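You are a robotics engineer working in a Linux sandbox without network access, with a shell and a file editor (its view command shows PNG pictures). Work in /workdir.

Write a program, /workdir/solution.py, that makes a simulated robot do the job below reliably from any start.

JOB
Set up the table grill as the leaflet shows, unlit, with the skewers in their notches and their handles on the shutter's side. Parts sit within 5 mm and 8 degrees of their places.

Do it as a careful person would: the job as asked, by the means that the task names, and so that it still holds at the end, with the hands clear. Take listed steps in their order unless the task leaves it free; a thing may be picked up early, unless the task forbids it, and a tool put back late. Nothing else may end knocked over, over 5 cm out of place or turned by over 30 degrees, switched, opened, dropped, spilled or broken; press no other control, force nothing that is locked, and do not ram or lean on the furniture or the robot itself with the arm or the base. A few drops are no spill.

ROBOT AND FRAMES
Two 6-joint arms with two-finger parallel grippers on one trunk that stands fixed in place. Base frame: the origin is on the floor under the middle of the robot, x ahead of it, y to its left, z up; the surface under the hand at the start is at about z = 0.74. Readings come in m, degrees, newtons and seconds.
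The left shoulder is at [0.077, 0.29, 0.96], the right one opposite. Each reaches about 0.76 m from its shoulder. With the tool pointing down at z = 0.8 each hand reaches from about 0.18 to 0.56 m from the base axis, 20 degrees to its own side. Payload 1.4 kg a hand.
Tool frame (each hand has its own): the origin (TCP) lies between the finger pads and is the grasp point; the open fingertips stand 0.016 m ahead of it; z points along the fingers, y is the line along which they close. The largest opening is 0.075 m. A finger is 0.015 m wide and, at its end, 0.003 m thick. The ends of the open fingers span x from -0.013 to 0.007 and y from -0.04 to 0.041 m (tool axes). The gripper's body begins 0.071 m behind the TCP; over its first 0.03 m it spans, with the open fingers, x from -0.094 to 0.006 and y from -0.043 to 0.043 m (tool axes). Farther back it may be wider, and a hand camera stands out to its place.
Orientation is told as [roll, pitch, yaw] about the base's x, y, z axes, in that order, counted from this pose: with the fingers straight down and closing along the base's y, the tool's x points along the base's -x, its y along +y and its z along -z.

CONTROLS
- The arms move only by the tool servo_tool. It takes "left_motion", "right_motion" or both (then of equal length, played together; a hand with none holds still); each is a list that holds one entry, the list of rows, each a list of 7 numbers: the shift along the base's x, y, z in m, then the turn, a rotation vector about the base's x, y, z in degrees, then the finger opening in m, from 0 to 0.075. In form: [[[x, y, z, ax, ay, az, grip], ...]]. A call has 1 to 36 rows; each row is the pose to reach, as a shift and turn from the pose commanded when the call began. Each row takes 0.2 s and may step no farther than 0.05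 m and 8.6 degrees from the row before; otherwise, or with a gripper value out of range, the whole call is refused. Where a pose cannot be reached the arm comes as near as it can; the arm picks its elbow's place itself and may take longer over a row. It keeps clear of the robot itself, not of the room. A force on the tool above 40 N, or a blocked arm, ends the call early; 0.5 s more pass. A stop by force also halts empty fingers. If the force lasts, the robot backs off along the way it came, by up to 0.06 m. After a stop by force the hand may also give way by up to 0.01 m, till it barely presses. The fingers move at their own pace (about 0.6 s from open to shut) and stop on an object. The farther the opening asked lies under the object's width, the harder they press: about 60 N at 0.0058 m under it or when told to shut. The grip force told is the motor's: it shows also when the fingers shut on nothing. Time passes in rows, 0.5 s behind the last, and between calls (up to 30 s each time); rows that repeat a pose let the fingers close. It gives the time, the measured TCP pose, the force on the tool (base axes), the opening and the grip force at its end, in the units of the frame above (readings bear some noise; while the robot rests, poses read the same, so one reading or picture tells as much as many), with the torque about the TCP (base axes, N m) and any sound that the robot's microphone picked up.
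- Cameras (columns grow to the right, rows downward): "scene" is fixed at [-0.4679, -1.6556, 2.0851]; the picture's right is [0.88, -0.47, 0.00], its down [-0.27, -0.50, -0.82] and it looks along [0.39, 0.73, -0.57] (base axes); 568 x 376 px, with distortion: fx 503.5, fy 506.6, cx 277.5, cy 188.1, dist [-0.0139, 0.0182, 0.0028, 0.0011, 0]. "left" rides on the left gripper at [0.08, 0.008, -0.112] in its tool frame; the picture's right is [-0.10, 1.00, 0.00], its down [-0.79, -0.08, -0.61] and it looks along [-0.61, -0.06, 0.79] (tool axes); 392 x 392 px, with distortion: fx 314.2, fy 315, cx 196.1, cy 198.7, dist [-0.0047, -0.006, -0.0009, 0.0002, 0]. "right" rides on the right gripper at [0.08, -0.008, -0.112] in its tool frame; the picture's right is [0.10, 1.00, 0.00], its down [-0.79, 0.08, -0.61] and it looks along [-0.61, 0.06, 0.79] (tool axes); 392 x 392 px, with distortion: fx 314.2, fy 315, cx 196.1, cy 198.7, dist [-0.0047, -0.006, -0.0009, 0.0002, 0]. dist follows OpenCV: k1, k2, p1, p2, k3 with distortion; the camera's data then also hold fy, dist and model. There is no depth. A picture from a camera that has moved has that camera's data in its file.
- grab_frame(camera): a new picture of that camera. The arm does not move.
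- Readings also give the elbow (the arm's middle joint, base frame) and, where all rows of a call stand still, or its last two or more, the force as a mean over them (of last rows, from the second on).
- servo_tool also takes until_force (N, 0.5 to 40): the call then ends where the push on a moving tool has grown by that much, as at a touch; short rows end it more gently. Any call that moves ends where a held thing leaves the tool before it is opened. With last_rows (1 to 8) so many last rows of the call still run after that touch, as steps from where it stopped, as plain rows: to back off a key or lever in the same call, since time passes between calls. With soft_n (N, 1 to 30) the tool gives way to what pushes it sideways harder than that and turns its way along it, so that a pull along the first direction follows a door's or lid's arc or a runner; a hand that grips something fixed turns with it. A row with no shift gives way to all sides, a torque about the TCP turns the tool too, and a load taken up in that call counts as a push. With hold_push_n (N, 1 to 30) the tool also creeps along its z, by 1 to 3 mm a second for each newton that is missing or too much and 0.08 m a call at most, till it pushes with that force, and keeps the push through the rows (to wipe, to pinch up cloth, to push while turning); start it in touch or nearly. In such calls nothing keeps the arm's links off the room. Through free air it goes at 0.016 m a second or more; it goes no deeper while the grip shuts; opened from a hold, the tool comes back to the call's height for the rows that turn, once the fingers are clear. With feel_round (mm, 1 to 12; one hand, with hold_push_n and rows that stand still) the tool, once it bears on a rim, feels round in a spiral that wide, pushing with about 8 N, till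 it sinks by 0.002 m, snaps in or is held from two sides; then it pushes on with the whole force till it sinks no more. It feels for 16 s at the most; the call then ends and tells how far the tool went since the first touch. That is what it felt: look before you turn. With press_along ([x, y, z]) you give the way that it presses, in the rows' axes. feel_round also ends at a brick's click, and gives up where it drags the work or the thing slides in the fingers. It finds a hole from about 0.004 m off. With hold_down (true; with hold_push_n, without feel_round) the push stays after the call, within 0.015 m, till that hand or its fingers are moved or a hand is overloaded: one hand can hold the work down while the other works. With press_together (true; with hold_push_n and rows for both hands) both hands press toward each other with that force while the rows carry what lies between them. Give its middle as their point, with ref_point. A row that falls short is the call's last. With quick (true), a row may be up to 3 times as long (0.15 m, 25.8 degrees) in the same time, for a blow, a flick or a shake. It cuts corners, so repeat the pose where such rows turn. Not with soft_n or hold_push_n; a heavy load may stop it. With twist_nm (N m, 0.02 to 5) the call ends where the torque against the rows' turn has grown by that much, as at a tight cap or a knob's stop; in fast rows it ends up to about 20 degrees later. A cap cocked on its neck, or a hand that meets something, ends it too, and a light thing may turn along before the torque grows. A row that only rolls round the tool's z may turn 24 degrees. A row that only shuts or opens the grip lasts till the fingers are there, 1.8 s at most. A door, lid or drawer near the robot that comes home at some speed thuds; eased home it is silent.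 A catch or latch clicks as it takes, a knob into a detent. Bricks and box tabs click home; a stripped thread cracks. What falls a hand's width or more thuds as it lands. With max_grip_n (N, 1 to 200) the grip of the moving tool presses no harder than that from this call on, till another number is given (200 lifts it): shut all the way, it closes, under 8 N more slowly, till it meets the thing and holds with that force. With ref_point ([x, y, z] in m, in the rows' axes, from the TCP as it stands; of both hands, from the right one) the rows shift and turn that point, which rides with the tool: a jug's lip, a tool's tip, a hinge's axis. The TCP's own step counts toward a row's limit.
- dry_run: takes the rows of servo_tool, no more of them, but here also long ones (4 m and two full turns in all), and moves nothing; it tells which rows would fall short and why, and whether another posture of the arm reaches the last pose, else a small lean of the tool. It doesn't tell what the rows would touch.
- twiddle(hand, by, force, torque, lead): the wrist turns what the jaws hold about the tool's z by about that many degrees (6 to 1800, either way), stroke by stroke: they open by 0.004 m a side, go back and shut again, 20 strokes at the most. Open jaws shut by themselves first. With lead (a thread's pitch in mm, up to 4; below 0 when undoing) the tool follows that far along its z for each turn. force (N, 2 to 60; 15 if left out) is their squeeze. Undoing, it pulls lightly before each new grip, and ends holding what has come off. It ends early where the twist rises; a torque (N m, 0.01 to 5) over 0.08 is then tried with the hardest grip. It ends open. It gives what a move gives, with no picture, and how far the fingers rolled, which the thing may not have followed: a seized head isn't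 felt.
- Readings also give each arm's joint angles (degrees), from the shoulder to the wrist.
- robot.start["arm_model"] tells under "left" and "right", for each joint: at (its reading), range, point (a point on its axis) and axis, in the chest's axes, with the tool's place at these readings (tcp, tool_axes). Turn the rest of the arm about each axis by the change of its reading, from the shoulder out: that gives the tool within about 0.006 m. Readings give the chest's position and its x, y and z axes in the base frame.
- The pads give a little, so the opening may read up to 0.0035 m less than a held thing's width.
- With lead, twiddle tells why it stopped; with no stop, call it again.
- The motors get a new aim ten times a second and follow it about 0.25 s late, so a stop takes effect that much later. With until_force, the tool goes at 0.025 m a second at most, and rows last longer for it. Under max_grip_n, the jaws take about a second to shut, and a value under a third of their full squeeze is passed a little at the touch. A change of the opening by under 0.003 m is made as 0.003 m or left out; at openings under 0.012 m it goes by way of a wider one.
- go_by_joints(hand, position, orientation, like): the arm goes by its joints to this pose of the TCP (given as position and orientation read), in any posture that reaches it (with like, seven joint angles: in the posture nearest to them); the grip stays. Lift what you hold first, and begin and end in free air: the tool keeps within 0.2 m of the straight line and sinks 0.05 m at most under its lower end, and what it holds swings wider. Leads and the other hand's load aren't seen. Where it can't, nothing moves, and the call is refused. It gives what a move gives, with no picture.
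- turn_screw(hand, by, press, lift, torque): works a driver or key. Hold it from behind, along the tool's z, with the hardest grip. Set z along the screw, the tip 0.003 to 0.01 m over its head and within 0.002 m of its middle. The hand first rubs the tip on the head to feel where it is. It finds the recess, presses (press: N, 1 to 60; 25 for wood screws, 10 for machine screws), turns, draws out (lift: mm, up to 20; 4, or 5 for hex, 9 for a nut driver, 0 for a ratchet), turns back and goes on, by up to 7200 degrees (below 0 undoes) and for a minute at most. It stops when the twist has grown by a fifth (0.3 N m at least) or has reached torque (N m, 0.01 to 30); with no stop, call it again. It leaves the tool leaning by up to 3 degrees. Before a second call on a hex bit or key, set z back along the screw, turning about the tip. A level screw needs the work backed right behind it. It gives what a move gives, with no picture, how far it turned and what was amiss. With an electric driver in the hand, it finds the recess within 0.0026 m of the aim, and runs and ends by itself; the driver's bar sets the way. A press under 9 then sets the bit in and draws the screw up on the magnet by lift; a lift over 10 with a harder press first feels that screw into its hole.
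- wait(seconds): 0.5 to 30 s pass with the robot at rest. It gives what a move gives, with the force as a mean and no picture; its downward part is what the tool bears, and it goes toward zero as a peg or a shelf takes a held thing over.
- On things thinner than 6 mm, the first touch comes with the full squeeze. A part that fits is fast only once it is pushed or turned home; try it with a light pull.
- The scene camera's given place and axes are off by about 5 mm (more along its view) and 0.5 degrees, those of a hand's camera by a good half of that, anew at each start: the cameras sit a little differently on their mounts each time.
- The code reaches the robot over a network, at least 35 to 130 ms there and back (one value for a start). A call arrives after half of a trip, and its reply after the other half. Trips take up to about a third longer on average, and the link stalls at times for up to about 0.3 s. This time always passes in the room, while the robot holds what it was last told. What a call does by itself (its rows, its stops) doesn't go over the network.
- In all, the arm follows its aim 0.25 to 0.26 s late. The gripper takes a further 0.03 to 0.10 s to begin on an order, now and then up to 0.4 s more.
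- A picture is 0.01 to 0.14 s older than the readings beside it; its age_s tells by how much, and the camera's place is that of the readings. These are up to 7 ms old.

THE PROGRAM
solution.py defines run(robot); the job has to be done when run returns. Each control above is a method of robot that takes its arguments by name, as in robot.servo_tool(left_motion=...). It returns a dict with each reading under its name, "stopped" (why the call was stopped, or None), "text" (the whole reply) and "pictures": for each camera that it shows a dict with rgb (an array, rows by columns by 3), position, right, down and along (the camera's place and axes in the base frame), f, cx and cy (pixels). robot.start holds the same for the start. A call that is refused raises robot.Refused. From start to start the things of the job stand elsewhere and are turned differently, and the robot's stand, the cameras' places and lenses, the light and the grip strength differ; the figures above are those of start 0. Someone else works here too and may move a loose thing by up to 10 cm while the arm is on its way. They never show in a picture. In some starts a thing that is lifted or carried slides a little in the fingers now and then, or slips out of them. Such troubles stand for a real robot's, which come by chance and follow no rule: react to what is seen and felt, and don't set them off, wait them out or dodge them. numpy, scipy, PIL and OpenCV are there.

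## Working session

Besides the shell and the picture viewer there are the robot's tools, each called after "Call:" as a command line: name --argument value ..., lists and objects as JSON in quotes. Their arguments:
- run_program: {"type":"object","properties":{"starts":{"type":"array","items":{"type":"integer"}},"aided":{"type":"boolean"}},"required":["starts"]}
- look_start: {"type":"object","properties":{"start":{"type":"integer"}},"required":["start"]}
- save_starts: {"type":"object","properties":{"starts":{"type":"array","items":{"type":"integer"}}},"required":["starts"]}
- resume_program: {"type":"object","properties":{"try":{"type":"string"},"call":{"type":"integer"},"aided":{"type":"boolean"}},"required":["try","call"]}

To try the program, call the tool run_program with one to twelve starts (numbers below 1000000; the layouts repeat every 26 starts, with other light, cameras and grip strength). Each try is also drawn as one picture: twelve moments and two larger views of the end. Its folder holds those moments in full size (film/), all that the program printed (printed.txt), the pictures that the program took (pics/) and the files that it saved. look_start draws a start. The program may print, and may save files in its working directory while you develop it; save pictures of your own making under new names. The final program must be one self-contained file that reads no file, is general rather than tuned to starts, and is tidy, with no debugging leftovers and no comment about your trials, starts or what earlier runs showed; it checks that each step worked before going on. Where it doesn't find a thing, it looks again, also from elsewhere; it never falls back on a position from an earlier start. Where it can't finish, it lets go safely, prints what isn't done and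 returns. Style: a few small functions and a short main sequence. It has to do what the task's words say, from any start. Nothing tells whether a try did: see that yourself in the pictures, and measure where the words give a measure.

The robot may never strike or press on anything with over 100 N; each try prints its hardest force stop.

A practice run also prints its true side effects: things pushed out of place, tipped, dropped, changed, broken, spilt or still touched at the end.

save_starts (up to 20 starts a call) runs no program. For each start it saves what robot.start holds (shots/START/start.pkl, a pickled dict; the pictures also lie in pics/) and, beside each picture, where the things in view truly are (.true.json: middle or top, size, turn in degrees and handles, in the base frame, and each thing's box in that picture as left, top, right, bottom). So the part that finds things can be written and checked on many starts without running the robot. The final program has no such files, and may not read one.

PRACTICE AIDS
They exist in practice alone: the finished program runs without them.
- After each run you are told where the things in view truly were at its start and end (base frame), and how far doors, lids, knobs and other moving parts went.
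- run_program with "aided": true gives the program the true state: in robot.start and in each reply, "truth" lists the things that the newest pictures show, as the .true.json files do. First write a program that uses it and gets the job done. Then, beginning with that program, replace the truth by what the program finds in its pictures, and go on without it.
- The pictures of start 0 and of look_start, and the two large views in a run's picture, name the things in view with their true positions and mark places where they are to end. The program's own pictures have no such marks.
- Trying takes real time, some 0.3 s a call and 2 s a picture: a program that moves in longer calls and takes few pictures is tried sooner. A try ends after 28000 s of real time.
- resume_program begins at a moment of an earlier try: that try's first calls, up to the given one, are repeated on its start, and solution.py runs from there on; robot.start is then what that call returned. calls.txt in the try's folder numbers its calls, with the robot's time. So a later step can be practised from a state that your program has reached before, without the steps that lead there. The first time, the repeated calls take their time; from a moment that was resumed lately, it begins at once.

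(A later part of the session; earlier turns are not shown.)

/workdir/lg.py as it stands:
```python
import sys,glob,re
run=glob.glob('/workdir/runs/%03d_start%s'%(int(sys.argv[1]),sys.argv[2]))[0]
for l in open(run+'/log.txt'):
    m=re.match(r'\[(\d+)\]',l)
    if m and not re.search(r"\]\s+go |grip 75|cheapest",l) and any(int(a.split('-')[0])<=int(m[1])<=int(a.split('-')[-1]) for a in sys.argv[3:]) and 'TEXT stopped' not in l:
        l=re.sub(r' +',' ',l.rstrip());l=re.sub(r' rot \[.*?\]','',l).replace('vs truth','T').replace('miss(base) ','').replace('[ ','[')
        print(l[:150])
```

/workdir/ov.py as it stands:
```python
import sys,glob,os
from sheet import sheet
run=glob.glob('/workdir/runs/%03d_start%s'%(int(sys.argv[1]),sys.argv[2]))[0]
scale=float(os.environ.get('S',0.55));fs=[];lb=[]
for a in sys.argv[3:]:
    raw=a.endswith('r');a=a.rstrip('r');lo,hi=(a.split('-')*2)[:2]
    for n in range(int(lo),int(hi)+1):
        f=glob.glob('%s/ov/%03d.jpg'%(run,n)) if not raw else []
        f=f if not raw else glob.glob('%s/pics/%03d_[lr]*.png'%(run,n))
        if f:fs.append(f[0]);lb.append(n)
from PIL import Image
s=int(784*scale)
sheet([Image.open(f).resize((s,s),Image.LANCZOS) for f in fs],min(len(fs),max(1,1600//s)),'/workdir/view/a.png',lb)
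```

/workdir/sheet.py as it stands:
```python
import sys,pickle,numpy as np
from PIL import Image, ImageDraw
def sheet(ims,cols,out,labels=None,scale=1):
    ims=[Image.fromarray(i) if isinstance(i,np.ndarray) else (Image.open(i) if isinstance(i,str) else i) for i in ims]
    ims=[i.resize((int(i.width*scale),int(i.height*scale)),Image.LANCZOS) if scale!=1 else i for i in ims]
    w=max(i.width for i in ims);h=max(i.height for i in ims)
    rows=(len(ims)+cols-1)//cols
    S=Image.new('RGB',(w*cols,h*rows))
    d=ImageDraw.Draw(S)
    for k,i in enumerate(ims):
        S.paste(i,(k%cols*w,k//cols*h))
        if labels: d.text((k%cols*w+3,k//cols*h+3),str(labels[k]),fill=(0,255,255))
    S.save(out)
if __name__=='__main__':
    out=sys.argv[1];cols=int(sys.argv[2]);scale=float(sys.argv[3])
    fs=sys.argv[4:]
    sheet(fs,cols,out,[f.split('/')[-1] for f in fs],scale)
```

Call:
run_program --starts '[216,224,231,209,219,223]' --aided true

```text
start 216: the program ran to its end; ended at 2482 s after 1129 calls; force stops 0; side effects: none; picture: runs/029_start216/film.png
truly, at the start (base frame, m): ash pan middle [0.727, -0.308, 0.752], turned -81.0 degrees; fire grate middle [0.428, -0.236, 0.752], turned -87.0 degrees; fire grate middle [0.561, -0.264, 0.752], turned -81.0 degrees; charcoal stick middle [0.415, -0.363, 0.751], turned 5.0 degrees; charcoal stick middle [0.586, -0.395, 0.751], turned -25.0 degrees; charcoal stick middle [0.509, 0.039, 0.751], turned -88.0 degrees; charcoal stick middle [0.506, -0.069, 0.751], turned -93.0 degrees; vent shutter middle [0.414, 0.271, 0.766], turned -107.0 degrees; skewer rail middle [0.402, -0.018, 0.752], turned -90.0 degrees; skewer rail middle [0.455, -0.017, 0.752], turned -85.0 degrees; chicken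 skewer middle [0.49, 0.226, 0.754], turned 0.0 degrees; leek skewer middle [0.608, 0.225, 0.754], turned 175.0 degrees; chicken skewer middle [0.538, 0.226, 0.754], turned 0.0 degrees; leek skewer middle [0.682, 0.226, 0.754], turned 0.0 degrees; chicken skewer middle [0.75, 0.158, 0.75], turned -171.0 degrees; shutter holder middle [0.414, 0.271, 0.748], turned -107.0 degrees
truly, at the end (base frame, m): ash pan middle [0.585, -0.038, 0.772], turned -98.0 degrees; fire grate middle [0.579, -0.091, 0.798], turned -98.0 degrees; fire grate middle [0.595, 0.018, 0.798], turned -98.0 degrees; charcoal stick middle [0.62, 0.016, 0.803], turned -99.0 degrees; charcoal stick middle [0.601, -0.092, 0.803], turned 76.0 degrees; charcoal stick middle [0.555, -0.088, 0.803], turned 82.0 degrees; charcoal stick middle [0.572, 0.025, 0.803], turned -97.0 degrees; vent shutter middle [0.517, -0.027, 0.779], turned 82.0 degrees; skewer rail middle [0.629, -0.04, 0.839], turned -98.0 degrees; skewer rail middle [0.544, -0.029, 0.839], turned -98.0 degrees; chicken skewer middle [0.58, 0.055, 0.846], turned -98.0 degrees; leek skewer middle [0.577, 0.01, 0.846], turned -98.0 degrees; chicken skewer middle [0.538, 0.226, 0.754], turned 0.0 degrees; leek skewer middle [0.682, 0.226, 0.754], turned 0.0 degrees; chicken skewer middle [0.789, 0.174, 0.75], turned 180.0 degrees; shutter holder middle [0.414, 0.271, 0.748], turned -107.0 degrees
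258 the charcoal is not where it was
684 the rail is not where it was
850 no way to handle the rail
left 3 carries 16
15 seen; char 2.5 -6/0, char 3.6, chic 200.1 -82/0, chic 258.3 -82/0, leek 257.8 -82/0

start 224: the program ran to its end; ended at 1639 s after 675 calls; force stops 0; side effects: none; picture: runs/029_start224/film.png
truly, at the start (base frame, m): ash pan middle [0.72, -0.291, 0.752], turned -87.0 degrees; fire grate middle [0.438, -0.254, 0.752], turned -84.0 degrees; fire grate middle [0.557, -0.239, 0.752], turned -89.0 degrees; charcoal stick middle [0.448, -0.356, 0.751], turned 160.0 degrees; charcoal stick middle [0.606, -0.393, 0.751], turned 20.0 degrees; charcoal stick middle [0.751, 0.072, 0.751], turned 142.0 degrees; charcoal stick middle [0.494, -0.11, 0.751], turned -102.0 degrees; vent shutter middle [0.402, 0.227, 0.766], turned -109.0 degrees; skewer rail middle [0.393, 0.024, 0.752], turned -92.0 degrees; skewer rail middle [0.449, -0.024, 0.752], turned -89.0 degrees; chicken skewer middle [0.484, 0.227, 0.754], turned 2.0 degrees; leek skewer middle [0.654, 0.261, 0.754], turned 3.0 degrees; chicken skewer middle [0.532, 0.229, 0.754], turned 2.0 degrees; leek skewer middle [0.789, 0.242, 0.75], turned 16.0 degrees; chicken skewer middle [0.58, 0.231, 0.754], turned 2.0 degrees; shutter holder middle [0.402, 0.227, 0.748], turned -109.0 degrees
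truly, at the end (base frame, m): fire grate middle [0.557, 0.027, 0.798], turned -64.0 degrees; fire grate middle [0.606, -0.076, 0.798], turned -64.0 degrees; charcoal stick middle [0.58, 0.035, 0.803], turned 115.0 degrees; charcoal stick middle [0.535, 0.013, 0.803], turned 117.0 degrees; charcoal stick middle [0.597, -0.098, 0.803], turned 122.0 degrees; charcoal stick middle [0.624, -0.067, 0.803], turned 115.0 degrees; vent shutter middle [0.518, -0.057, 0.779], turned 116.0 degrees; skewer rail middle [0.393, 0.024, 0.752], turned -92.0 degrees; skewer rail middle [0.449, -0.024, 0.752], turned -89.0 degrees; chicken skewer middle [0.484, 0.227, 0.754], turned 2.0 degrees; leek skewer middle [0.654, 0.261, 0.754], turned 3.0 degrees; chicken skewer middle [0.532, 0.229, 0.754], turned 2.0 degrees; leek skewer middle [0.789, 0.242, 0.75], turned 16.0 degrees; chicken skewer middle [0.58, 0.231, 0.754], turned 2.0 degrees; shutter holder middle [0.401, 0.227, 0.748], turned -110.0 degrees
221 no way to handle the charcoal
449 no way to handle the charcoal
497 no way to handle the charcoal
551 no way to handle the charcoal
612 the charcoal was not gripped well
666 no way to handle the charcoal
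left 8 carries 17
15 seen; char 18.0 6/0, char 3.5, chic 204.5 66/0, chic 207.1 66/0, chic 213.0 66/0, leek 291.2 67/0, leek 351.6 80/0, rail 128.2 -25/0, rail 184.8 -28/0

start 231: the program ran to its end; ended at 1826 s after 887 calls; force stops 0; side effects: none; picture: runs/029_start231/film.png
truly, at the start (base frame, m): ash pan middle [0.684, -0.204, 0.752], turned -102.0 degrees; fire grate middle [0.435, -0.161, 0.752], turned -94.0 degrees; fire grate middle [0.556, -0.179, 0.752], turned -90.0 degrees; charcoal stick middle [0.441, -0.306, 0.751], turned -12.0 degrees; charcoal stick middle [0.551, -0.296, 0.751], turned 5.0 degrees; charcoal stick middle [0.763, 0.041, 0.751], turned 73.0 degrees; charcoal stick middle [0.5, 0.019, 0.751], turned -94.0 degrees; vent shutter middle [0.396, 0.329, 0.766], turned -105.0 degrees; skewer rail middle [0.387, 0.12, 0.752], turned -90.0 degrees; skewer rail middle [0.443, 0.044, 0.752], turned -82.0 degrees; chicken skewer middle [0.478, 0.315, 0.754], turned 2.0 degrees; leek skewer middle [0.622, 0.32, 0.754], turned 2.0 degrees; chicken skewer middle [0.526, 0.317, 0.754], turned 2.0 degrees; leek skewer middle [0.774, 0.24, 0.75], turned 17.0 degrees; chicken skewer middle [0.574, 0.318, 0.754], turned 2.0 degrees; drilled slat middle [0.406, -0.429, 0.75], turned 0.0 degrees
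truly, at the end (base frame, m): fire grate middle [0.558, 0.125, 0.798], turned -68.0 degrees; charcoal stick middle [0.622, 0.028, 0.803], turned 115.0 degrees; charcoal stick middle [0.579, 0.131, 0.803], turned -68.0 degrees; vent shutter middle [0.514, 0.045, 0.779], turned 112.0 degrees; skewer rail middle [0.619, 0.085, 0.839], turned 112.0 degrees; skewer rail middle [0.539, 0.053, 0.839], turned -68.0 degrees; chicken skewer middle [0.53, 0.145, 0.846], turned -68.0 degrees; leek skewer middle [0.547, 0.104, 0.846], turned -68.0 degrees; chicken skewer middle [0.565, 0.063, 0.846], turned -68.0 degrees; leek skewer middle [0.577, 0.021, 0.846], turned -68.0 degrees; chicken skewer middle [0.595, -0.02, 0.846], turned 111.0 degrees; shutter holder middle [0.395, 0.329, 0.748], turned -105.0 degrees; drilled slat middle [0.406, -0.429, 0.75], turned 0.0 degrees; drilled slat middle [0.462, -0.429, 0.75], turned 0.0 degrees
579 stopped in row 8 (left hand): the held thing left the tool; 
799 stopped in row 7 (right hand): the held thing left the tool;
The grill is set up.
left 0 carries 22
15 seen; char 2.8 -6/0, chic 2.5 -1/180, grat 3.2, leek 3.2

start 209: the program ran to its end; ended at 1150 s after 566 calls; force stops 0; side effects: none; picture: runs/029_start209/film.png
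truly, at the start (base frame, m): ash pan middle [0.637, -0.213, 0.752], turned 83.0 degrees; fire grate middle [0.342, -0.168, 0.752], turned -90.0 degrees; fire grate middle [0.458, -0.154, 0.752], turned -89.0 degrees; charcoal stick middle [0.342, -0.283, 0.751], turned 22.0 degrees; charcoal stick middle [0.525, -0.266, 0.751], turned -133.0 degrees; charcoal stick middle [0.403, 0.168, 0.751], turned -94.0 degrees; charcoal stick middle [0.403, -0.038, 0.751], turned -89.0 degrees; vent shutter middle [0.289, 0.315, 0.766], turned -92.0 degrees; skewer rail middle [0.3, 0.1, 0.752], turned -90.0 degrees; skewer rail middle [0.344, 0.05, 0.752], turned 82.0 degrees; chicken skewer middle [0.664, 0.452, 0.75], turned 169.0 degrees; leek skewer middle [0.37, 0.341, 0.754], turned -171.0 degrees; chicken skewer middle [0.484, 0.337, 0.754], turned -159.0 degrees; leek skewer middle [0.57, 0.366, 0.754], turned 0.0 degrees; chicken skewer middle [0.634, 0.073, 0.75], turned 11.0 degrees; clay table grill middle [0.51, 0.063, 0.79], turned -90.0 degrees
truly, at the end (base frame, m): ash pan middle [0.501, 0.053, 0.772], turned 102.0 degrees; fire grate middle [0.488, 0.108, 0.798], turned -78.0 degrees; fire grate middle [0.511, -0.002, 0.798], turned -78.0 degrees; charcoal stick middle [0.53, 0.002, 0.803], turned -80.0 degrees; charcoal stick middle [0.489, -0.005, 0.803], turned -78.0 degrees; charcoal stick middle [0.465, 0.103, 0.803], turned 101.0 degrees; charcoal stick middle [0.512, 0.112, 0.803], turned -78.0 degrees; vent shutter middle [0.431, 0.038, 0.779], turned -78.0 degrees; skewer rail middle [0.542, 0.06, 0.839], turned -78.0 degrees; skewer rail middle [0.457, 0.043, 0.839], turned 102.0 degrees; chicken skewer middle [0.501, -0.038, 0.846],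 turned -78.0 degrees; leek skewer middle [0.491, 0.006, 0.846], turned -79.0 degrees; chicken skewer middle [0.465, 0.135, 0.846], turned -79.0 degrees; leek skewer middle [0.474, 0.092, 0.846], turned -79.0 degrees; chicken skewer middle [0.483, 0.049, 0.846], turned -78.0 degrees; drilled slat middle [0.306, -0.429, 0.75], turned 0.0 degrees
The grill is set up.
left 0 carries 18
15 seen; char 3.2

start 219: the program ran to its end; ended at 1177 s after 599 calls; force stops 0; side effects: none; picture: runs/029_start219/film.png
truly, at the start (base frame, m): ash pan middle [0.614, -0.226, 0.752], turned -89.0 degrees; fire grate middle [0.324, -0.175, 0.752], turned -90.0 degrees; fire grate middle [0.453, -0.166, 0.752], turned -89.0 degrees; charcoal stick middle [0.333, -0.302, 0.751], turned -18.0 degrees; charcoal stick middle [0.452, -0.297, 0.751], turned -4.0 degrees; charcoal stick middle [0.388, 0.069, 0.751], turned -90.0 degrees; charcoal stick middle [0.658, -0.016, 0.751], turned 159.0 degrees; vent shutter middle [0.307, 0.322, 0.766], turned -92.0 degrees; skewer rail middle [0.298, 0.049, 0.752], turned -80.0 degrees; skewer rail middle [0.346, 0.063, 0.752], turned -90.0 degrees; chicken skewer middle [0.387, 0.335, 0.754], turned 1.0 degrees; leek skewer middle [0.74, 0.358, 0.75], turned 70.0 degrees; chicken skewer middle [0.435, 0.336, 0.754], turned 1.0 degrees; leek skewer middle [0.641, 0.139, 0.75], turned -169.0 degrees; chicken skewer middle [0.483, 0.337, 0.754], turned 1.0 degrees; shutter holder middle [0.307, 0.322, 0.748], turned -92.0 degrees
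truly, at the end (base frame, m): fire grate middle [0.483, 0.121, 0.798], turned -85.0 degrees; fire grate middle [0.494, 0.008, 0.798], turned -85.0 degrees; charcoal stick middle [0.515, 0.01, 0.803], turned 95.0 degrees; charcoal stick middle [0.509, 0.12, 0.803], turned -85.0 degrees; vent shutter middle [0.418, 0.056, 0.779], turned 96.0 degrees; skewer rail middle [0.53, 0.067, 0.839], turned -85.0 degrees; skewer rail middle [0.445, 0.058, 0.839], turned -85.0 degrees; chicken skewer middle [0.477, -0.026, 0.846], turned -85.0 degrees; leek skewer middle [0.476, 0.017, 0.846], turned -84.0 degrees; chicken skewer middle [0.472, 0.062, 0.846], turned -85.0 degrees; leek skewer middle [0.466, 0.105, 0.846], turned -85.0 degrees; chicken skewer middle [0.463, 0.148, 0.846], turned -83.0 degrees; shutter holder middle [0.307, 0.322, 0.748], turned -92.0 degrees; drilled slat middle [0.306, -0.429, 0.75], turned 0.0 degrees; drilled slat middle [0.362, -0.429, 0.75], turned 0.0 degrees; drilled slat middle [0.418, -0.429, 0.75], turned 0.0 degrees
The grill is set up.
left 0 carries 18
15 seen; char 3.2, char 3.3

start 223: the program ran to its end; ended at 2044 s after 1010 calls; force stops 0; side effects: gr rail0 on the floor; picture: runs/029_start223/film.png
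truly, at the start (base frame, m): ash pan middle [0.6, -0.317, 0.752], turned 100.0 degrees; fire grate middle [0.33, -0.264, 0.752], turned -95.0 degrees; fire grate middle [0.469, -0.25, 0.752], turned -77.0 degrees; charcoal stick middle [0.321, -0.377, 0.751], turned 1.0 degrees; charcoal stick middle [0.461, -0.385, 0.751], turned 0.0 degrees; charcoal stick middle [0.629, -0.024, 0.751], turned -92.0 degrees; charcoal stick middle [0.406, -0.1, 0.751], turned -89.0 degrees; vent shutter middle [0.287, 0.147, 0.766], turned -87.0 degrees; skewer rail middle [0.301, -0.057, 0.752], turned -93.0 degrees; skewer rail middle [0.357, -0.016, 0.752], turned -85.0 degrees; chicken skewer middle [0.382, 0.252, 0.754], turned -1.0 degrees; leek skewer middle [0.655, 0.15, 0.75], turned 9.0 degrees; chicken skewer middle [0.43, 0.251, 0.754], turned -1.0 degrees; leek skewer middle [0.568, 0.291, 0.754], turned 177.0 degrees; chicken skewer middle [0.478, 0.25, 0.754], turned -1.0 degrees; shutter holder middle [0.287, 0.147, 0.748], turned -87.0 degrees
truly, at the end (base frame, m): ash pan middle [0.505, -0.012, 0.772], turned -81.0 degrees; fire grate middle [0.514, -0.069, 0.798], turned 99.0 degrees; fire grate middle [0.497, 0.043, 0.798], turned -81.0 degrees; charcoal stick middle [0.518, 0.047, 0.803], turned -82.0 degrees; charcoal stick middle [0.535, -0.066, 0.803], turned 98.0 degrees; charcoal stick middle [0.488, -0.071, 0.803], turned -82.0 degrees; charcoal stick middle [0.471, 0.038, 0.803], turned -81.0 degrees; vent shutter middle [0.436, -0.024, 0.779], turned -81.0 degrees; skewer rail middle [0.014, -0.417, 0.004], turned -134.0 degrees; skewer rail middle [0.547, -0.006, 0.839], turned -81.0 degrees; chicken skewer middle [0.382, 0.252, 0.754],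 turned -1.0 degrees; leek skewer middle [0.655, 0.15, 0.75], turned 9.0 degrees; chicken skewer middle [0.43, 0.251, 0.754], turned -1.0 degrees; leek skewer middle [0.568, 0.291, 0.754], turned 177.0 degrees; chicken skewer middle [0.478, 0.25, 0.754], turned -1.0 degrees; shutter holder middle [0.287, 0.147, 0.748], turned -87.0 degrees
271 stopped in row 5 (left hand): the held thing left the tool; 
480 the rail does not go into its place
518 the rail does not go into its place
554 the rail does not go into its place
590 the rail does not go into its place
627 the rail does not go into its place
663 the rail does not go into its place
699 the rail does not go into its place
736 the rail does not go into its place
772 the rail does not go into its place
774 stopped in row 29 (right hand): the held thing left the tool
848 no way to handle the rail
884 no way to handle the rail
923 no way to handle the rail
961 no way to handle the rail
1001 no way to handle the rail
left 6 carries 18
15 seen; chic 200.2 80/0, chic 205.9 80/0, chic 222.1 80/0, leek 232.5 -90/0, leek 291.1 78/0, rail 1027.5 -53/90
```

```bash
cd /workdir; python lg.py 29 223 405-522 | grep -v " loc . \(platter\)" | cut -c1-190 | head -130
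```

```text
[405] move [2. -2.9 -2.2] F [0.7 0.1 -5.5]
[407] loc l rail 0.76*/0.77/0.77 165 moved (0.0 -0.0 0.0|0.0 -0.0 0.0) T [4. 1.1 0.4] tilt 15
[407] loc l grill 0.93 438 moved (0.1 0.7 1.0|0.0 -0.0 0.0) T [-0.5 5.9 0. ]
[407] release (0.0 -0.0 3.4|-0.0 0.0 180.0) opening 20
[407] entry (array([1, -1]), 1)
[409] move [0.4 0.6 0.9] F [0.9 0.5 -2.5]
[410] loc l rail 0.77*/0.78/0.78 165 moved (0.2 0.1 0.0|0.0 -0.1 -0.0) T [6.6 -0.9 -0.7] tilt 13
[410] loc l grill 0.93 195 moved (0.6 -1.4 -0.3|-0.1 -0.1 -0.1) T [-0.4 5.8 0. ]
[411] move [0.5 0.1 0.3] F [1. 0.7 -1.5]
[412] move [-0.2 -0.4 -0.1] F [0.3 0.2 -2. ]
[414] move [5.5 -0.9 4.3] F [-4.4 1.1 -2. ]
[414] inside [2. 6.6 4.5] top 5.8
[415] move [1.8 -2.5 4. ] F [-4.7 2. -3.2]
[416] loc l rail 0.52/0.73*/0.73 165 moved (0.9 -0.0 -1.1|-0.0 -3.0 -0.0) T [4.5 1.1 -0.1] tilt 3
[416] loc l grill 0.91*/0.93 230 moved (0.4 0.9 -0.0|-0.1 -0.0 -0.0) T [-0.4 5.8 0. ]
[416] bottom rail [2.3 0.5 3.1] top 8.7
[417] move [2.6 -2.8 -1. ] F [-2. 0.8 -5.5]
[419] loc l rail 0.72*/0.73/0.73 164 moved (0.4 -0.1 0.1|0.0 -0.0 0.0) T [4. 1.3 0.7] tilt 9
[419] loc l grill 0.91*/0.92 358 moved (0.1 1.2 1.2|0.1 -0.0 0.1) T [-0.4 5.8 0. ]
[419] release (0.0 0.0 3.4|0.0 0.0 180.0) opening 20
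[419] entry (array([-1, -1]), 1)
[421] move [0.4 -0.5 0.8] F [-0.5 -0.3 -2.8]
[422] loc l rail 0.71*/0.71/0.72 164 moved (0.1 0.1 -0.0|0.0 -0.1 -0.0) T [6.6 -0.9 -0. ] tilt 13
[422] loc l grill 0.92 197 moved (0.4 -1.1 -0.5|-0.1 -0.1 -0.1) T [-0.4 5.8 0. ]
[423] move [2.1 1.2 0.5] F [0.1 0.4 -2.4]
[424] move [0.6 -0.1 -0.1] F [0.6 -0.3 -2.7]
[426] move [6.6 -0.9 1.8] F [-1.7 -0.6 -3.3]
[426] inside [2.2 7.6 2.1] top 3.2
[427] move [2.4 -2. 0.9] F [-5.2 0.8 -3.3]
[428] loc l rail 0.67*/0.75/0.75 143 moved (0.0 -0.0 -0.0|-0.0 -0.1 -0.0) T [3.8 0.7 0.8] tilt 1
[428] loc l grill 0.88*/0.87 232 moved (-0.2 0.6 0.0|-0.0 0.0 0.0) T [-0.4 5.8 0. ]
[428] bottom rail [3. 1.5 0.8] top 1.3
[429] move [1. -1.1 0.4] F [0.6 -0.5 -3.6]
[429] nudged [1.4 2.3 1.3]
[430] move [-0.2 0.4 -1. ] F [4.4 -2.2 -3.8]
[430] nudged [-0.4 2. 0.5]
[430] before release TRUE [-1.1 1.2 3.4] yaw 0 tilt 1
[431] grip 20.2 -> 19.8
[432] move [0.5 -0.1 0.5] F [2.5 -0.9 -0.5]
[435] loc l grill 0.86 130 moved (0.7 -0.5 -0.2|-0.0 0.0 -0.1) T [-0.3 5.7 0. ]
[435] inspect rail 0.77 (3.9 -0.8 0.4|-0.9 0.0 -0.1)
[437] loc l grill 0.88 170 moved (-0.7 0.8 -0.3|0.0 0.1 0.1) T [-0.3 5.7 0. ]
[437] inspect rail 0.78 (4.0 -0.9 0.4|-0.9 0.1 -0.2)
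[439] loc l grill 0.85 109 moved (-0.2 0.8 0.4|0.1 0.1 0.0) T [-0.3 5.8 0. ]
[439] inspect rail 0.67 (3.7 -0.5 0.9|-1.2 0.0 -0.2)
[439] inspected rail 0.67/0.68/0.66 err [0.5 -0.4 0.5] tilt 0 TRUE [-4.2 0.6 0.4] yaw 0 tilt 0
[439] PLACED rail (-3.7 0.5 0.9|-0.0 -1.9 179.8) False
[439] CHECKPOINT 7 cpu 287 wall 1447
[440] grip 25.0 -> 25.1
[443] loc r grill 0.91*/0.90 224 moved (0.1 0.1 -0.6|-0.1 -0.0 0.0) T [-0.3 5.8 0. ]
[443] loc r rail 0.86 257 moved (0.6 0.5 -0.1|1.8 0.1 0.2) T [0.1 -0.5 0.4] tilt 0
[444] move [2.3 0.2 1.8] F [-3.3 -2.1 0.5]
[445] loc r grill 0.93 163 moved (1.0 0.3 -0.0|-0.0 -0.1 -0.1) T [-0.3 5.8 0. ]
[445] loc r rail 0.84 242 moved (-0.3 -0.2 0.2|-0.3 -0.0 -0.1) T [0. -0.5 0.5] tilt 0
[446] move [-2. -0.2 -0.8] F [1.6 0.7 1. ]
[447] move [-0.5 -0.1 -2.9] F [3.9 2.1 0.3]
[448] move [1.5 0.9 3.2] F [2.1 1.2 1.4]
[449] grip 0.0 -> 9.4
[450] move [-2.8 1.1 -12.6] F [1.4 4.1 -7.8]
[452] loc r rail 0.51*/0.55/0.61 144 moved (-0.2 -0.5 0.6|-0.7 2.6 1.2) T [-9.4 -5.5 13.1] tilt 28
[452] loc r grill 0.92 198 moved (-2.1 -1.4 0.3|-0.0 0.3 0.4) T [-0.3 5.8 0. ]
[452] release (-0.0 0.5 6.4|0.0 -12.6 179.6) opening 22
[452] entry (array([-1, -1]), 1)
[454] move [-8.1 6.4 2.6] F [-4.7 0.8 -1.3]
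[455] loc r rail 0.71*/0.73/0.76 125 moved (0.6 0.2 -0.1|-0.5 0.2 -0.1) T [-0.1 -0.3 10.1] tilt 18
[455] loc r grill 0.94 187 moved (3.8 1.0 -1.1|-0.0 -0.6 -0.3) T [-0.3 5.7 0. ]
[456] move [-6.5 4.8 -0.2] F [-0.2 4.1 0.4]
[457] move [0.7 -0.1 -6.6] F [-6.6 6.8 -5.4]
[459] loc r rail 0.71*/0.75/0.84 128 moved (0.1 0.0 -0.2|-0.2 0.3 -0.1) T [-3.5 -0.5 8.9] tilt 15
[459] loc r grill 0.90*/0.90 209 moved (-0.5 0.3 0.6|-0.0 0.1 -0.1) T [-0.3 5.7 0. ]
[459] release (-0.0 0.6 8.1|-0.0 -18.8 179.0) opening 20
[459] entry (array([-1, -1]), 1)
[461] move [-5.9 -7.1 -2.4] F [-5.8 -6.8 -2.4]
[462] loc r rail 0.73*/0.77/0.79 128 moved (0.1 0.1 -0.0|-0.1 0.2 -0.0) T [-7.2 -2.2 8.6] tilt 14
[462] loc r grill 0.94 182 moved (-3.1 0.1 0.1|0.0 0.4 0.0) T [-0.2 5.7 0. ]
[463] move [-3.3 -9.5 -2.5] F [-5. -10.5 -0.1]
[464] move [1.1 1.4 -4.3] F [-9.5 -9.1 -4.5]
[466] loc r rail 0.80*/0.81/0.81 130 moved (-0.2 0.0 -0.3|-0.1 0.1 -0.0) T [-5.7 -0.8 8.4] tilt 13
[466] loc r grill 0.96 176 moved (-1.9 0.6 1.4|0.1 0.2 0.0) T [-0.2 5.7 0. ]
[466] release (0.0 0.6 8.1|0.0 -18.8 179.0) opening 20
[466] entry (array([1, -1]), 1)
[468] move [-4.6 -5.8 1.8] F [-6.5 -14.2 1.9]
[469] loc r rail 0.66/0.76*/0.83 119 moved (-1.0 0.4 -0.1|0.0 6.0 0.1) T [-7.7 -2. 7.9] tilt 15
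[469] loc r grill 0.96 183 moved (-2.7 0.3 -0.5|0.1 0.3 0.1) T [-0.2 5.8 0. ]
[470] move [-0.6 -8.5 -7.7] F [-3.1 -16.4 9.1]
[471] move [-0.2 1.3 -9.3] F [-8.9 -16.3 -6.1]
[473] loc r rail 0.72*/0.79/0.84 125 moved (-0.6 -0.0 -0.2|-0.0 -0.1 -0.0) T [-26. 5.2 11.7] tilt 7
[473] loc r grill 0.32 187 moved (-0.0 -0.0 0.0|0.0 -0.0 -0.0) T [-4.2 -9.3 0. ]
[473] release (0.0 0.5 6.4|0.0 -12.6 179.6) opening 20
[473] entry (array([-1, -1]), 1)
[475] move [-3.1 13.7 13.1] F [-1.3 -15. 2.2]
[476] loc r rail 0.52/0.63*/0.61 129 moved (-3.7 0.6 -0.1|0.0 3.6 0.1) T [-24.3 1.6 15.6] tilt 18
[476] loc r grill 0.76 154 moved (-0.9 6.9 0.6|0.6 0.2 0.5) T [-4.1 -9.3 0. ]
[477] move [-3.1 5.2 3.1] F [-5.6 -12.1 0.9]
[478] move [-1.3 3.3 0.8] F [-3.2 -10.9 1.5]
[479] move [7.6 4.7 11.6] F [-10.4 -11.8 5.4]
[479] inside [-4. 9.4 12.3] top 15.1
[480] move [0.5 1. -5.7] F [-5.5 -7.4 -6.3]
[480] FAILED the rail does not go into its place
[483] loc r grill 0.57/0.89* 350 moved (-14.6 4.2 -0.1|0.2 -0.1 0.3) T [-3.5 5.3 -0. ]
[485] loc r rail 0.66/0.77*/0.75 132 moved (-1.4 -0.4 -3.0|-0.0 -0.6 -0.0) T [-0.2 -4.2 8.8] tilt 24
[485] loc r grill 0.90*/0.91 367 moved (0.0 -0.1 0.0|-0.1 -0.0 -0.0) T [-3.5 5.3 -0. ]
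[485] release (-0.0 -0.0 1.0|0.0 -0.0 180.0) opening 20
[487] move [-1.3 -0.3 5.2] F [-3.8 0.3 -2.5]
[488] loc r rail 0.77*/0.75/0.78 133 moved (-0.0 -0.1 -0.3|-0.0 0.0 -0.0) T [0.7 4.2 10.2] tilt 8
[489] move [2.3 3.9 6.2] F [-2.5 -0.2 0. ]
[490] move [1.9 4. 2.7] F [-1.3 -0.4 1.6]
[491] move [1.6 2.1 4.3] F [0.6 -0.7 7.6]
[492] loc r rail 0.71*/0.71/0.79 129 moved (0.7 -0.1 0.2|-0.0 -0.1 -0.0) T [0.4 2.8 5.1] tilt 2
[492] bottom rail [-3.1 2.8 4.8] top 8.1
[493] move [-2.5 -7.9 -14.2] F [0.5 0.8 -5.1]
[494] loc r rail 0.69*/0.75/0.71 129 moved (0.1 -0.1 0.2|-0.0 -0.1 -0.0) T [-0.3 4.8 8.7] tilt 5
[494] release (0.0 -0.0 1.0|0.0 0.0 180.0) opening 20
[496] move [-0.1 -0.4 5.9] F [0.2 -0.6 -1.8]
[497] loc r rail 0.67*/0.75/0.75 129 moved (0.1 -0.0 0.0|-0.0 -0.1 -0.0) T [-2.1 4.5 8.1] tilt 3
[498] move [0.2 0.1 -0.4] F [-6.6 0.7 -2.9]
[499] move [1.4 2.4 3.7] F [0.4 -0.4 -1.2]
[500] move [1.6 3. 5.6] F [1. 0. 6.1]
[501] move [-1.3 -0.1 -5.7] F [5.2 -0.3 -3.7]
[502] loc r rail 0.72*/0.76/0.74 130 moved (0.1 -0.0 0.1|-0.0 -0.1 -0.0) T [-1.3 5.3 9.3] tilt 3
[502] release (0.0 -0.0 1.0|0.0 0.0 180.0) opening 20
[504] move [0.2 -0.2 4.5] F [-0.1 -0.3 -2.6]
[505] loc r rail 0.70*/0.70/0.79 130 moved (0.1 -0.0 0.0|-0.0 -0.1 -0.0) T [-1.1 5.3 7.6] tilt 3
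[506] move [-0.8 0.7 -0.3] F [0.9 -0.4 -2.5]
[507] move [1.5 1.9 2.7] F [-3.1 -0.4 -0.1]
[508] move [1.1 2.5 5.5] F [-3.3 0. 6.3]
[509] move [-1.9 -2.6 -7. ] F [-1.8 0.1 -5.2]
[510] loc r rail 0.74*/0.74/0.73 130 moved (0.0 -0.0 0.0|-0.0 -0.0 -0.0) T [-0.1 4.8 9.2] tilt 2
[510] release (0.0 -0.0 1.0|0.0 0.0 180.0) opening 20
[512] move [0. -0.4 0.3] F [-4.7 -0.2 -2.8]
```

```bash
cd /workdir && python lg.py 29 224 160-450 | grep -v " loc \| move \|grip " | cut -c1-190 | head -120
```

```text
[166] release (-0.0 0.0 1.0|0.0 -0.0 0.0) opening 43
[166] entry (array([-1, -1]), 1)
[172] inside [0.2 4.4 1.1] top 2.7
[176] bottom grate [-1.1 2.1 2.8] top 3.8
[176] before release TRUE [0.3 0.5 4. ] yaw 0 tilt 1
[181] inspect grate 0.92 (-1.6 0.8 -0.2|0.1 0.1 -0.3)
[181] inspected grate 0.92/0.92 err [-0.8 -0.5 -0.2] tilt 0 TRUE [0.7 1.4 0. ] yaw 0 tilt 0
[181] PLACED grate (-1.6 0.8 -0.2|0.1 0.1 -0.3) True
[181] CHECKPOINT 11 cpu 118 wall 649
[181] barred 0 strain 6
[193] release (-0.0 -0.0 2.0|12.0 -0.0 -0.0) opening 34
[200] bottom charcoal [0.5 1.8 -0.5] top -0.3
[201] nudged [-0.1 1.6 -0.5]
[202] nudged [-0.8 0.5 -0.4]
[202] before release TRUE [1.6 -1.3 2.2] yaw -1 tilt 16
[204] opened TRUE [1.6 0.9 0.2] yaw -2 tilt 0
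[209] inspect charcoal 1.36 (1.5 0.4 0.0|-0.0 0.0 -2.5)
[211] inspect charcoal 1.04 (1.4 0.4 0.0|0.0 0.0 -2.4)
[211] inspected charcoal 1.04 err [-0.2 -0.5 -0.2] tilt 0 TRUE [1.6 0.9 0.2] yaw -2 tilt 0
[211] PLACED charcoal (1.4 0.4 0.0|0.0 0.0 -2.4) True
[211] CHECKPOINT 10 cpu 138 wall 731
[211] barred 0 strain 6
[221] FAILED no way to handle the charcoal
[227] release (0.0 0.0 -1.0|0.0 -0.0 180.0) opening 34
[234] bottom charcoal [1.4 0.9 0.9] top 1.1
[235] nudged [0.2 1.1 0.7]
[235] before release TRUE [112. -98.4 -50.8] yaw -5 tilt 2
[237] opened TRUE [112. -98.4 -51.8] yaw -5 tilt 0
[276] ends 0 (0.5 0.4 0.1|0.2 0.0 0.3) [54. 63. 87. 88. 139. 141. 137. 82. 79. 49. 41.]
[279] ends 1 (-22.9 0.8 0.1|-0.2 0.1 0.1) [68. 72. 95. 101. 143. 144. 146. 97. 93. 82. 75.]
[279] things Counter({'charcoal': 4, 'chicken': 3, 'grate': 2, 'rail': 2, 'leek': 2, 'leaflet': 1, 'pan': 1, 'shutter': 1, 'platter': 1, 'holder': 1})
[279] CHECKPOINT 10 cpu 176 wall 929
[279] barred 0 strain 6
[291] release (0.0 -0.0 2.0|12.0 -0.0 0.0) opening 34
[298] bottom charcoal [-0.8 -0.3 -0.9] top -0.5
[298] before release TRUE [0.1 -2.9 2.2] yaw 0 tilt 12
[300] opened TRUE [0.5 -2. 0.2] yaw -1 tilt 0
[305] inspect charcoal 1.22 (-0.9 -2.1 -0.0|0.0 -0.0 -3.3)
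[307] inspect charcoal 1.00 (0.0 -2.1 0.0|-0.0 0.0 -0.5)
[307] inspected charcoal 1.00 err [-0.5 -0.1 -0.2] tilt 0 TRUE [0.5 -2. 0.2] yaw -1 tilt 0
[307] PLACED charcoal (0.0 -2.1 0.0|-0.0 0.0 -0.5) True
[307] CHECKPOINT 9 cpu 191 wall 997
[307] barred 0 strain 6
[318] release (-0.0 -0.0 2.0|-0.0 -0.0 0.0) opening 35
[325] bottom charcoal [-0.9 -0.9 -0.8] top -0.7
[326] nudged [-0.6 -0.3 -1.4]
[326] before release TRUE [88.4 -199.2 -48.8] yaw -13 tilt 0
[328] opened TRUE [89.7 -198.8 -51.8] yaw -12 tilt 0
[331] PLACED charcoal (-0.0 0.0 -0.0|0.0 -0.0 -0.0) False
[331] CHECKPOINT 9 cpu 228 wall 1097
[331] barred 0 strain 6
[346] release (0.0 0.0 6.0|-0.0 6.3 179.9) opening 27
[353] bottom charcoal [0.5 0.2 1.6] top 2.0
[353] before release TRUE [6.1 2.4 9.2] yaw 1 tilt 4
[355] opened TRUE [5.6 1.5 0.2] yaw -2 tilt 0
[360] inspect charcoal 1.22 (-6.2 -1.4 0.0|-0.0 -0.0 -1.5)
[362] inspect charcoal 1.37 (-4.8 -1.6 0.0|-0.0 -0.0 -2.1)
[364] inspect charcoal 1.24 (-6.1 -1.8 0.0|-0.0 -0.0 -1.9)
[364] inspected charcoal 1.24 err [0.4 0.4 -0.2] tilt 0 TRUE [5.6 1.5 0.2] yaw -2 tilt 0
[364] PLACED charcoal (6.1 1.8 0.0|0.0 -0.0 178.1) False
[364] CHECKPOINT 9 cpu 256 wall 1217
[381] shoved [-3. 0.2 -3.2]
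[382] shoved [0.6 1.3 -1.4]
[383] shoved [0.6 -0.3 1. ]
[383] before release TRUE [5.6 1.5 0.2] yaw -2 tilt 0
[385] opened TRUE [1.6 0.1 0.2] yaw 1 tilt 0
[390] inspect charcoal 1.42 (-1.1 1.0 0.0|0.0 -0.0 -0.7)
[392] inspect charcoal 1.27 (-2.1 0.6 0.0|-0.0 0.0 0.8)
[392] inspected charcoal 1.27 err [0.5 -0.7 -0.2] tilt 0 TRUE [1.6 0.1 0.2] yaw 1 tilt 0
[392] CHECKPOINT 8 cpu 293 wall 1328
[392] barred 0 strain 6
[405] release (-0.0 -0.0 2.0|-0.0 -12.6 179.6) opening 32
[412] bottom charcoal [-0. 0.1 1.8] top 1.9
[412] before release TRUE [99.2 -161.1 -47.8] yaw -8 tilt 3
[414] opened TRUE [98.3 -162.9 -51.8] yaw -7 tilt 0
[417] PLACED charcoal (0.0 0.0 0.0|0.0 0.0 180.0) False
[417] CHECKPOINT 8 cpu 354 wall 1454
[417] barred 0 strain 6
[431] release (1.3 -0.0 20.7|4.0 4.0 -0.1) opening 26
[438] bottom charcoal [0.3 0.1 1.4] top 1.5
[438] before release TRUE [11.3 0.8 21.2] yaw 3 tilt 6
[440] opened TRUE [9.4 3.9 0.2] yaw 5 tilt 0
[445] inspect charcoal 0.76 (6.9 3.5 0.0|0.0 0.0 4.0)
[447] inspect charcoal 0.88 (9.5 4.0 -0.0|0.0 0.0 4.4)
[449] inspect charcoal 0.72 (9.1 4.1 0.0|0.0 0.0 5.1)
[449] inspected charcoal 0.72/0.66/0.74 err [-0.3 0.2 -0.2] tilt 0 TRUE [9.4 3.9 0.2] yaw 5 tilt 0
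[449] PLACED charcoal (9.1 4.1 0.0|0.0 0.0 5.1) False
[449] CHECKPOINT 8 cpu 422 wall 1629
[449] FAILED no way to handle the charcoal
```

```bash
cd /workdir && grep -E "^\[(439|44[0-9]|45[0-7])\]" runs/029_start223/log.txt | grep -E "go |cheapest|move" | cut -c1-170; python ov.py 29 223 443 445 452 455 459 488
```

```text
[439]   loc l grill 0.85 109 moved (-0.2 0.8 0.4|0.1 0.1 0.0) vs truth [-0.3  5.8  0. ]
[439]   cheapest 3.9 3.1s
[439]   cheapest 3.9 0.0s
[442]   go r [ 23.7  41.3  67.9  53.1  -0.5 103. ] miss [ 0.1 -1.   1.4 -0.3 -0.1  0.1] 0.1s
[443]   loc r grill 0.91*/0.90 224 moved (0.1 0.1 -0.6|-0.1 -0.0 0.0) vs truth [-0.3  5.8  0. ]
[443]   loc r rail 0.86 257 moved (0.6 0.5 -0.1|1.8 0.1 0.2) vs truth [ 0.1 -0.5  0.4] tilt 0
[444]   move miss(base) [2.3 0.2 1.8] rot [-0.4 -0.2  0.2] F [-3.3 -2.1  0.5]
[445]   loc r grill 0.93 163 moved (1.0 0.3 -0.0|-0.0 -0.1 -0.1) vs truth [-0.3  5.8  0. ]
[445]   loc r rail 0.84 242 moved (-0.3 -0.2 0.2|-0.3 -0.0 -0.1) vs truth [ 0.  -0.5  0.5] tilt 0
[446]   move miss(base) [-2.  -0.2 -0.8] rot [ 0.5 -0.4  0. ] F [1.6 0.7 1. ]
[447]   move miss(base) [-0.5 -0.1 -2.9] rot [ 0.  -0.1  0.1] F [3.9 2.1 0.3]
[448]   move miss(base) [1.5 0.9 3.2] rot [-0.4  0.2 -0.1] F [2.1 1.2 1.4]
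[450]   move miss(base) [ -2.8   1.1 -12.6] rot [ 1.3  0.2 -0.5] F [ 1.4  4.1 -7.8]
[450]   cheapest 3.0 0.0s
[451]   go r [28.6 39.1 70.9 50.6 -0.5 94.5] miss [-0.9 -0.  -0.7 -2.8  3.3  4.2] 0.1s
[452]   loc r rail 0.51*/0.55/0.61 144 moved (-0.2 -0.5 0.6|-0.7 2.6 1.2) vs truth [-9.4 -5.5 13.1] tilt 28
[452]   loc r grill 0.92 198 moved (-2.1 -1.4 0.3|-0.0 0.3 0.4) vs truth [-0.3  5.8  0. ]
[452]   cheapest 1.7 0.0s
[453]   go r [ 22.1  49.5  56.2  59.4  -4.9 102.5] miss [ 0.2 -1.7  2.4 -1.3 -4.2 -2.4] 0.1s
[454]   move miss(base) [-8.1  6.4  2.6] rot [ 1.7  2.6 -1.1] F [-4.7  0.8 -1.3]
[455]   loc r rail 0.71*/0.73/0.76 125 moved (0.6 0.2 -0.1|-0.5 0.2 -0.1) vs truth [-0.1 -0.3 10.1] tilt 18
[455]   loc r grill 0.94 187 moved (3.8 1.0 -1.1|-0.0 -0.6 -0.3) vs truth [-0.3  5.7  0. ]
[456]   move miss(base) [-6.5  4.8 -0.2] rot [ 0.7  1.5 -0.8] F [-0.2  4.1  0.4]
[457]   move miss(base) [ 0.7 -0.1 -6.6] rot [-0.1 -1.4 -0.4] F [-6.6  6.8 -5.4]
[457]   cheapest 1.7 0.0s
```

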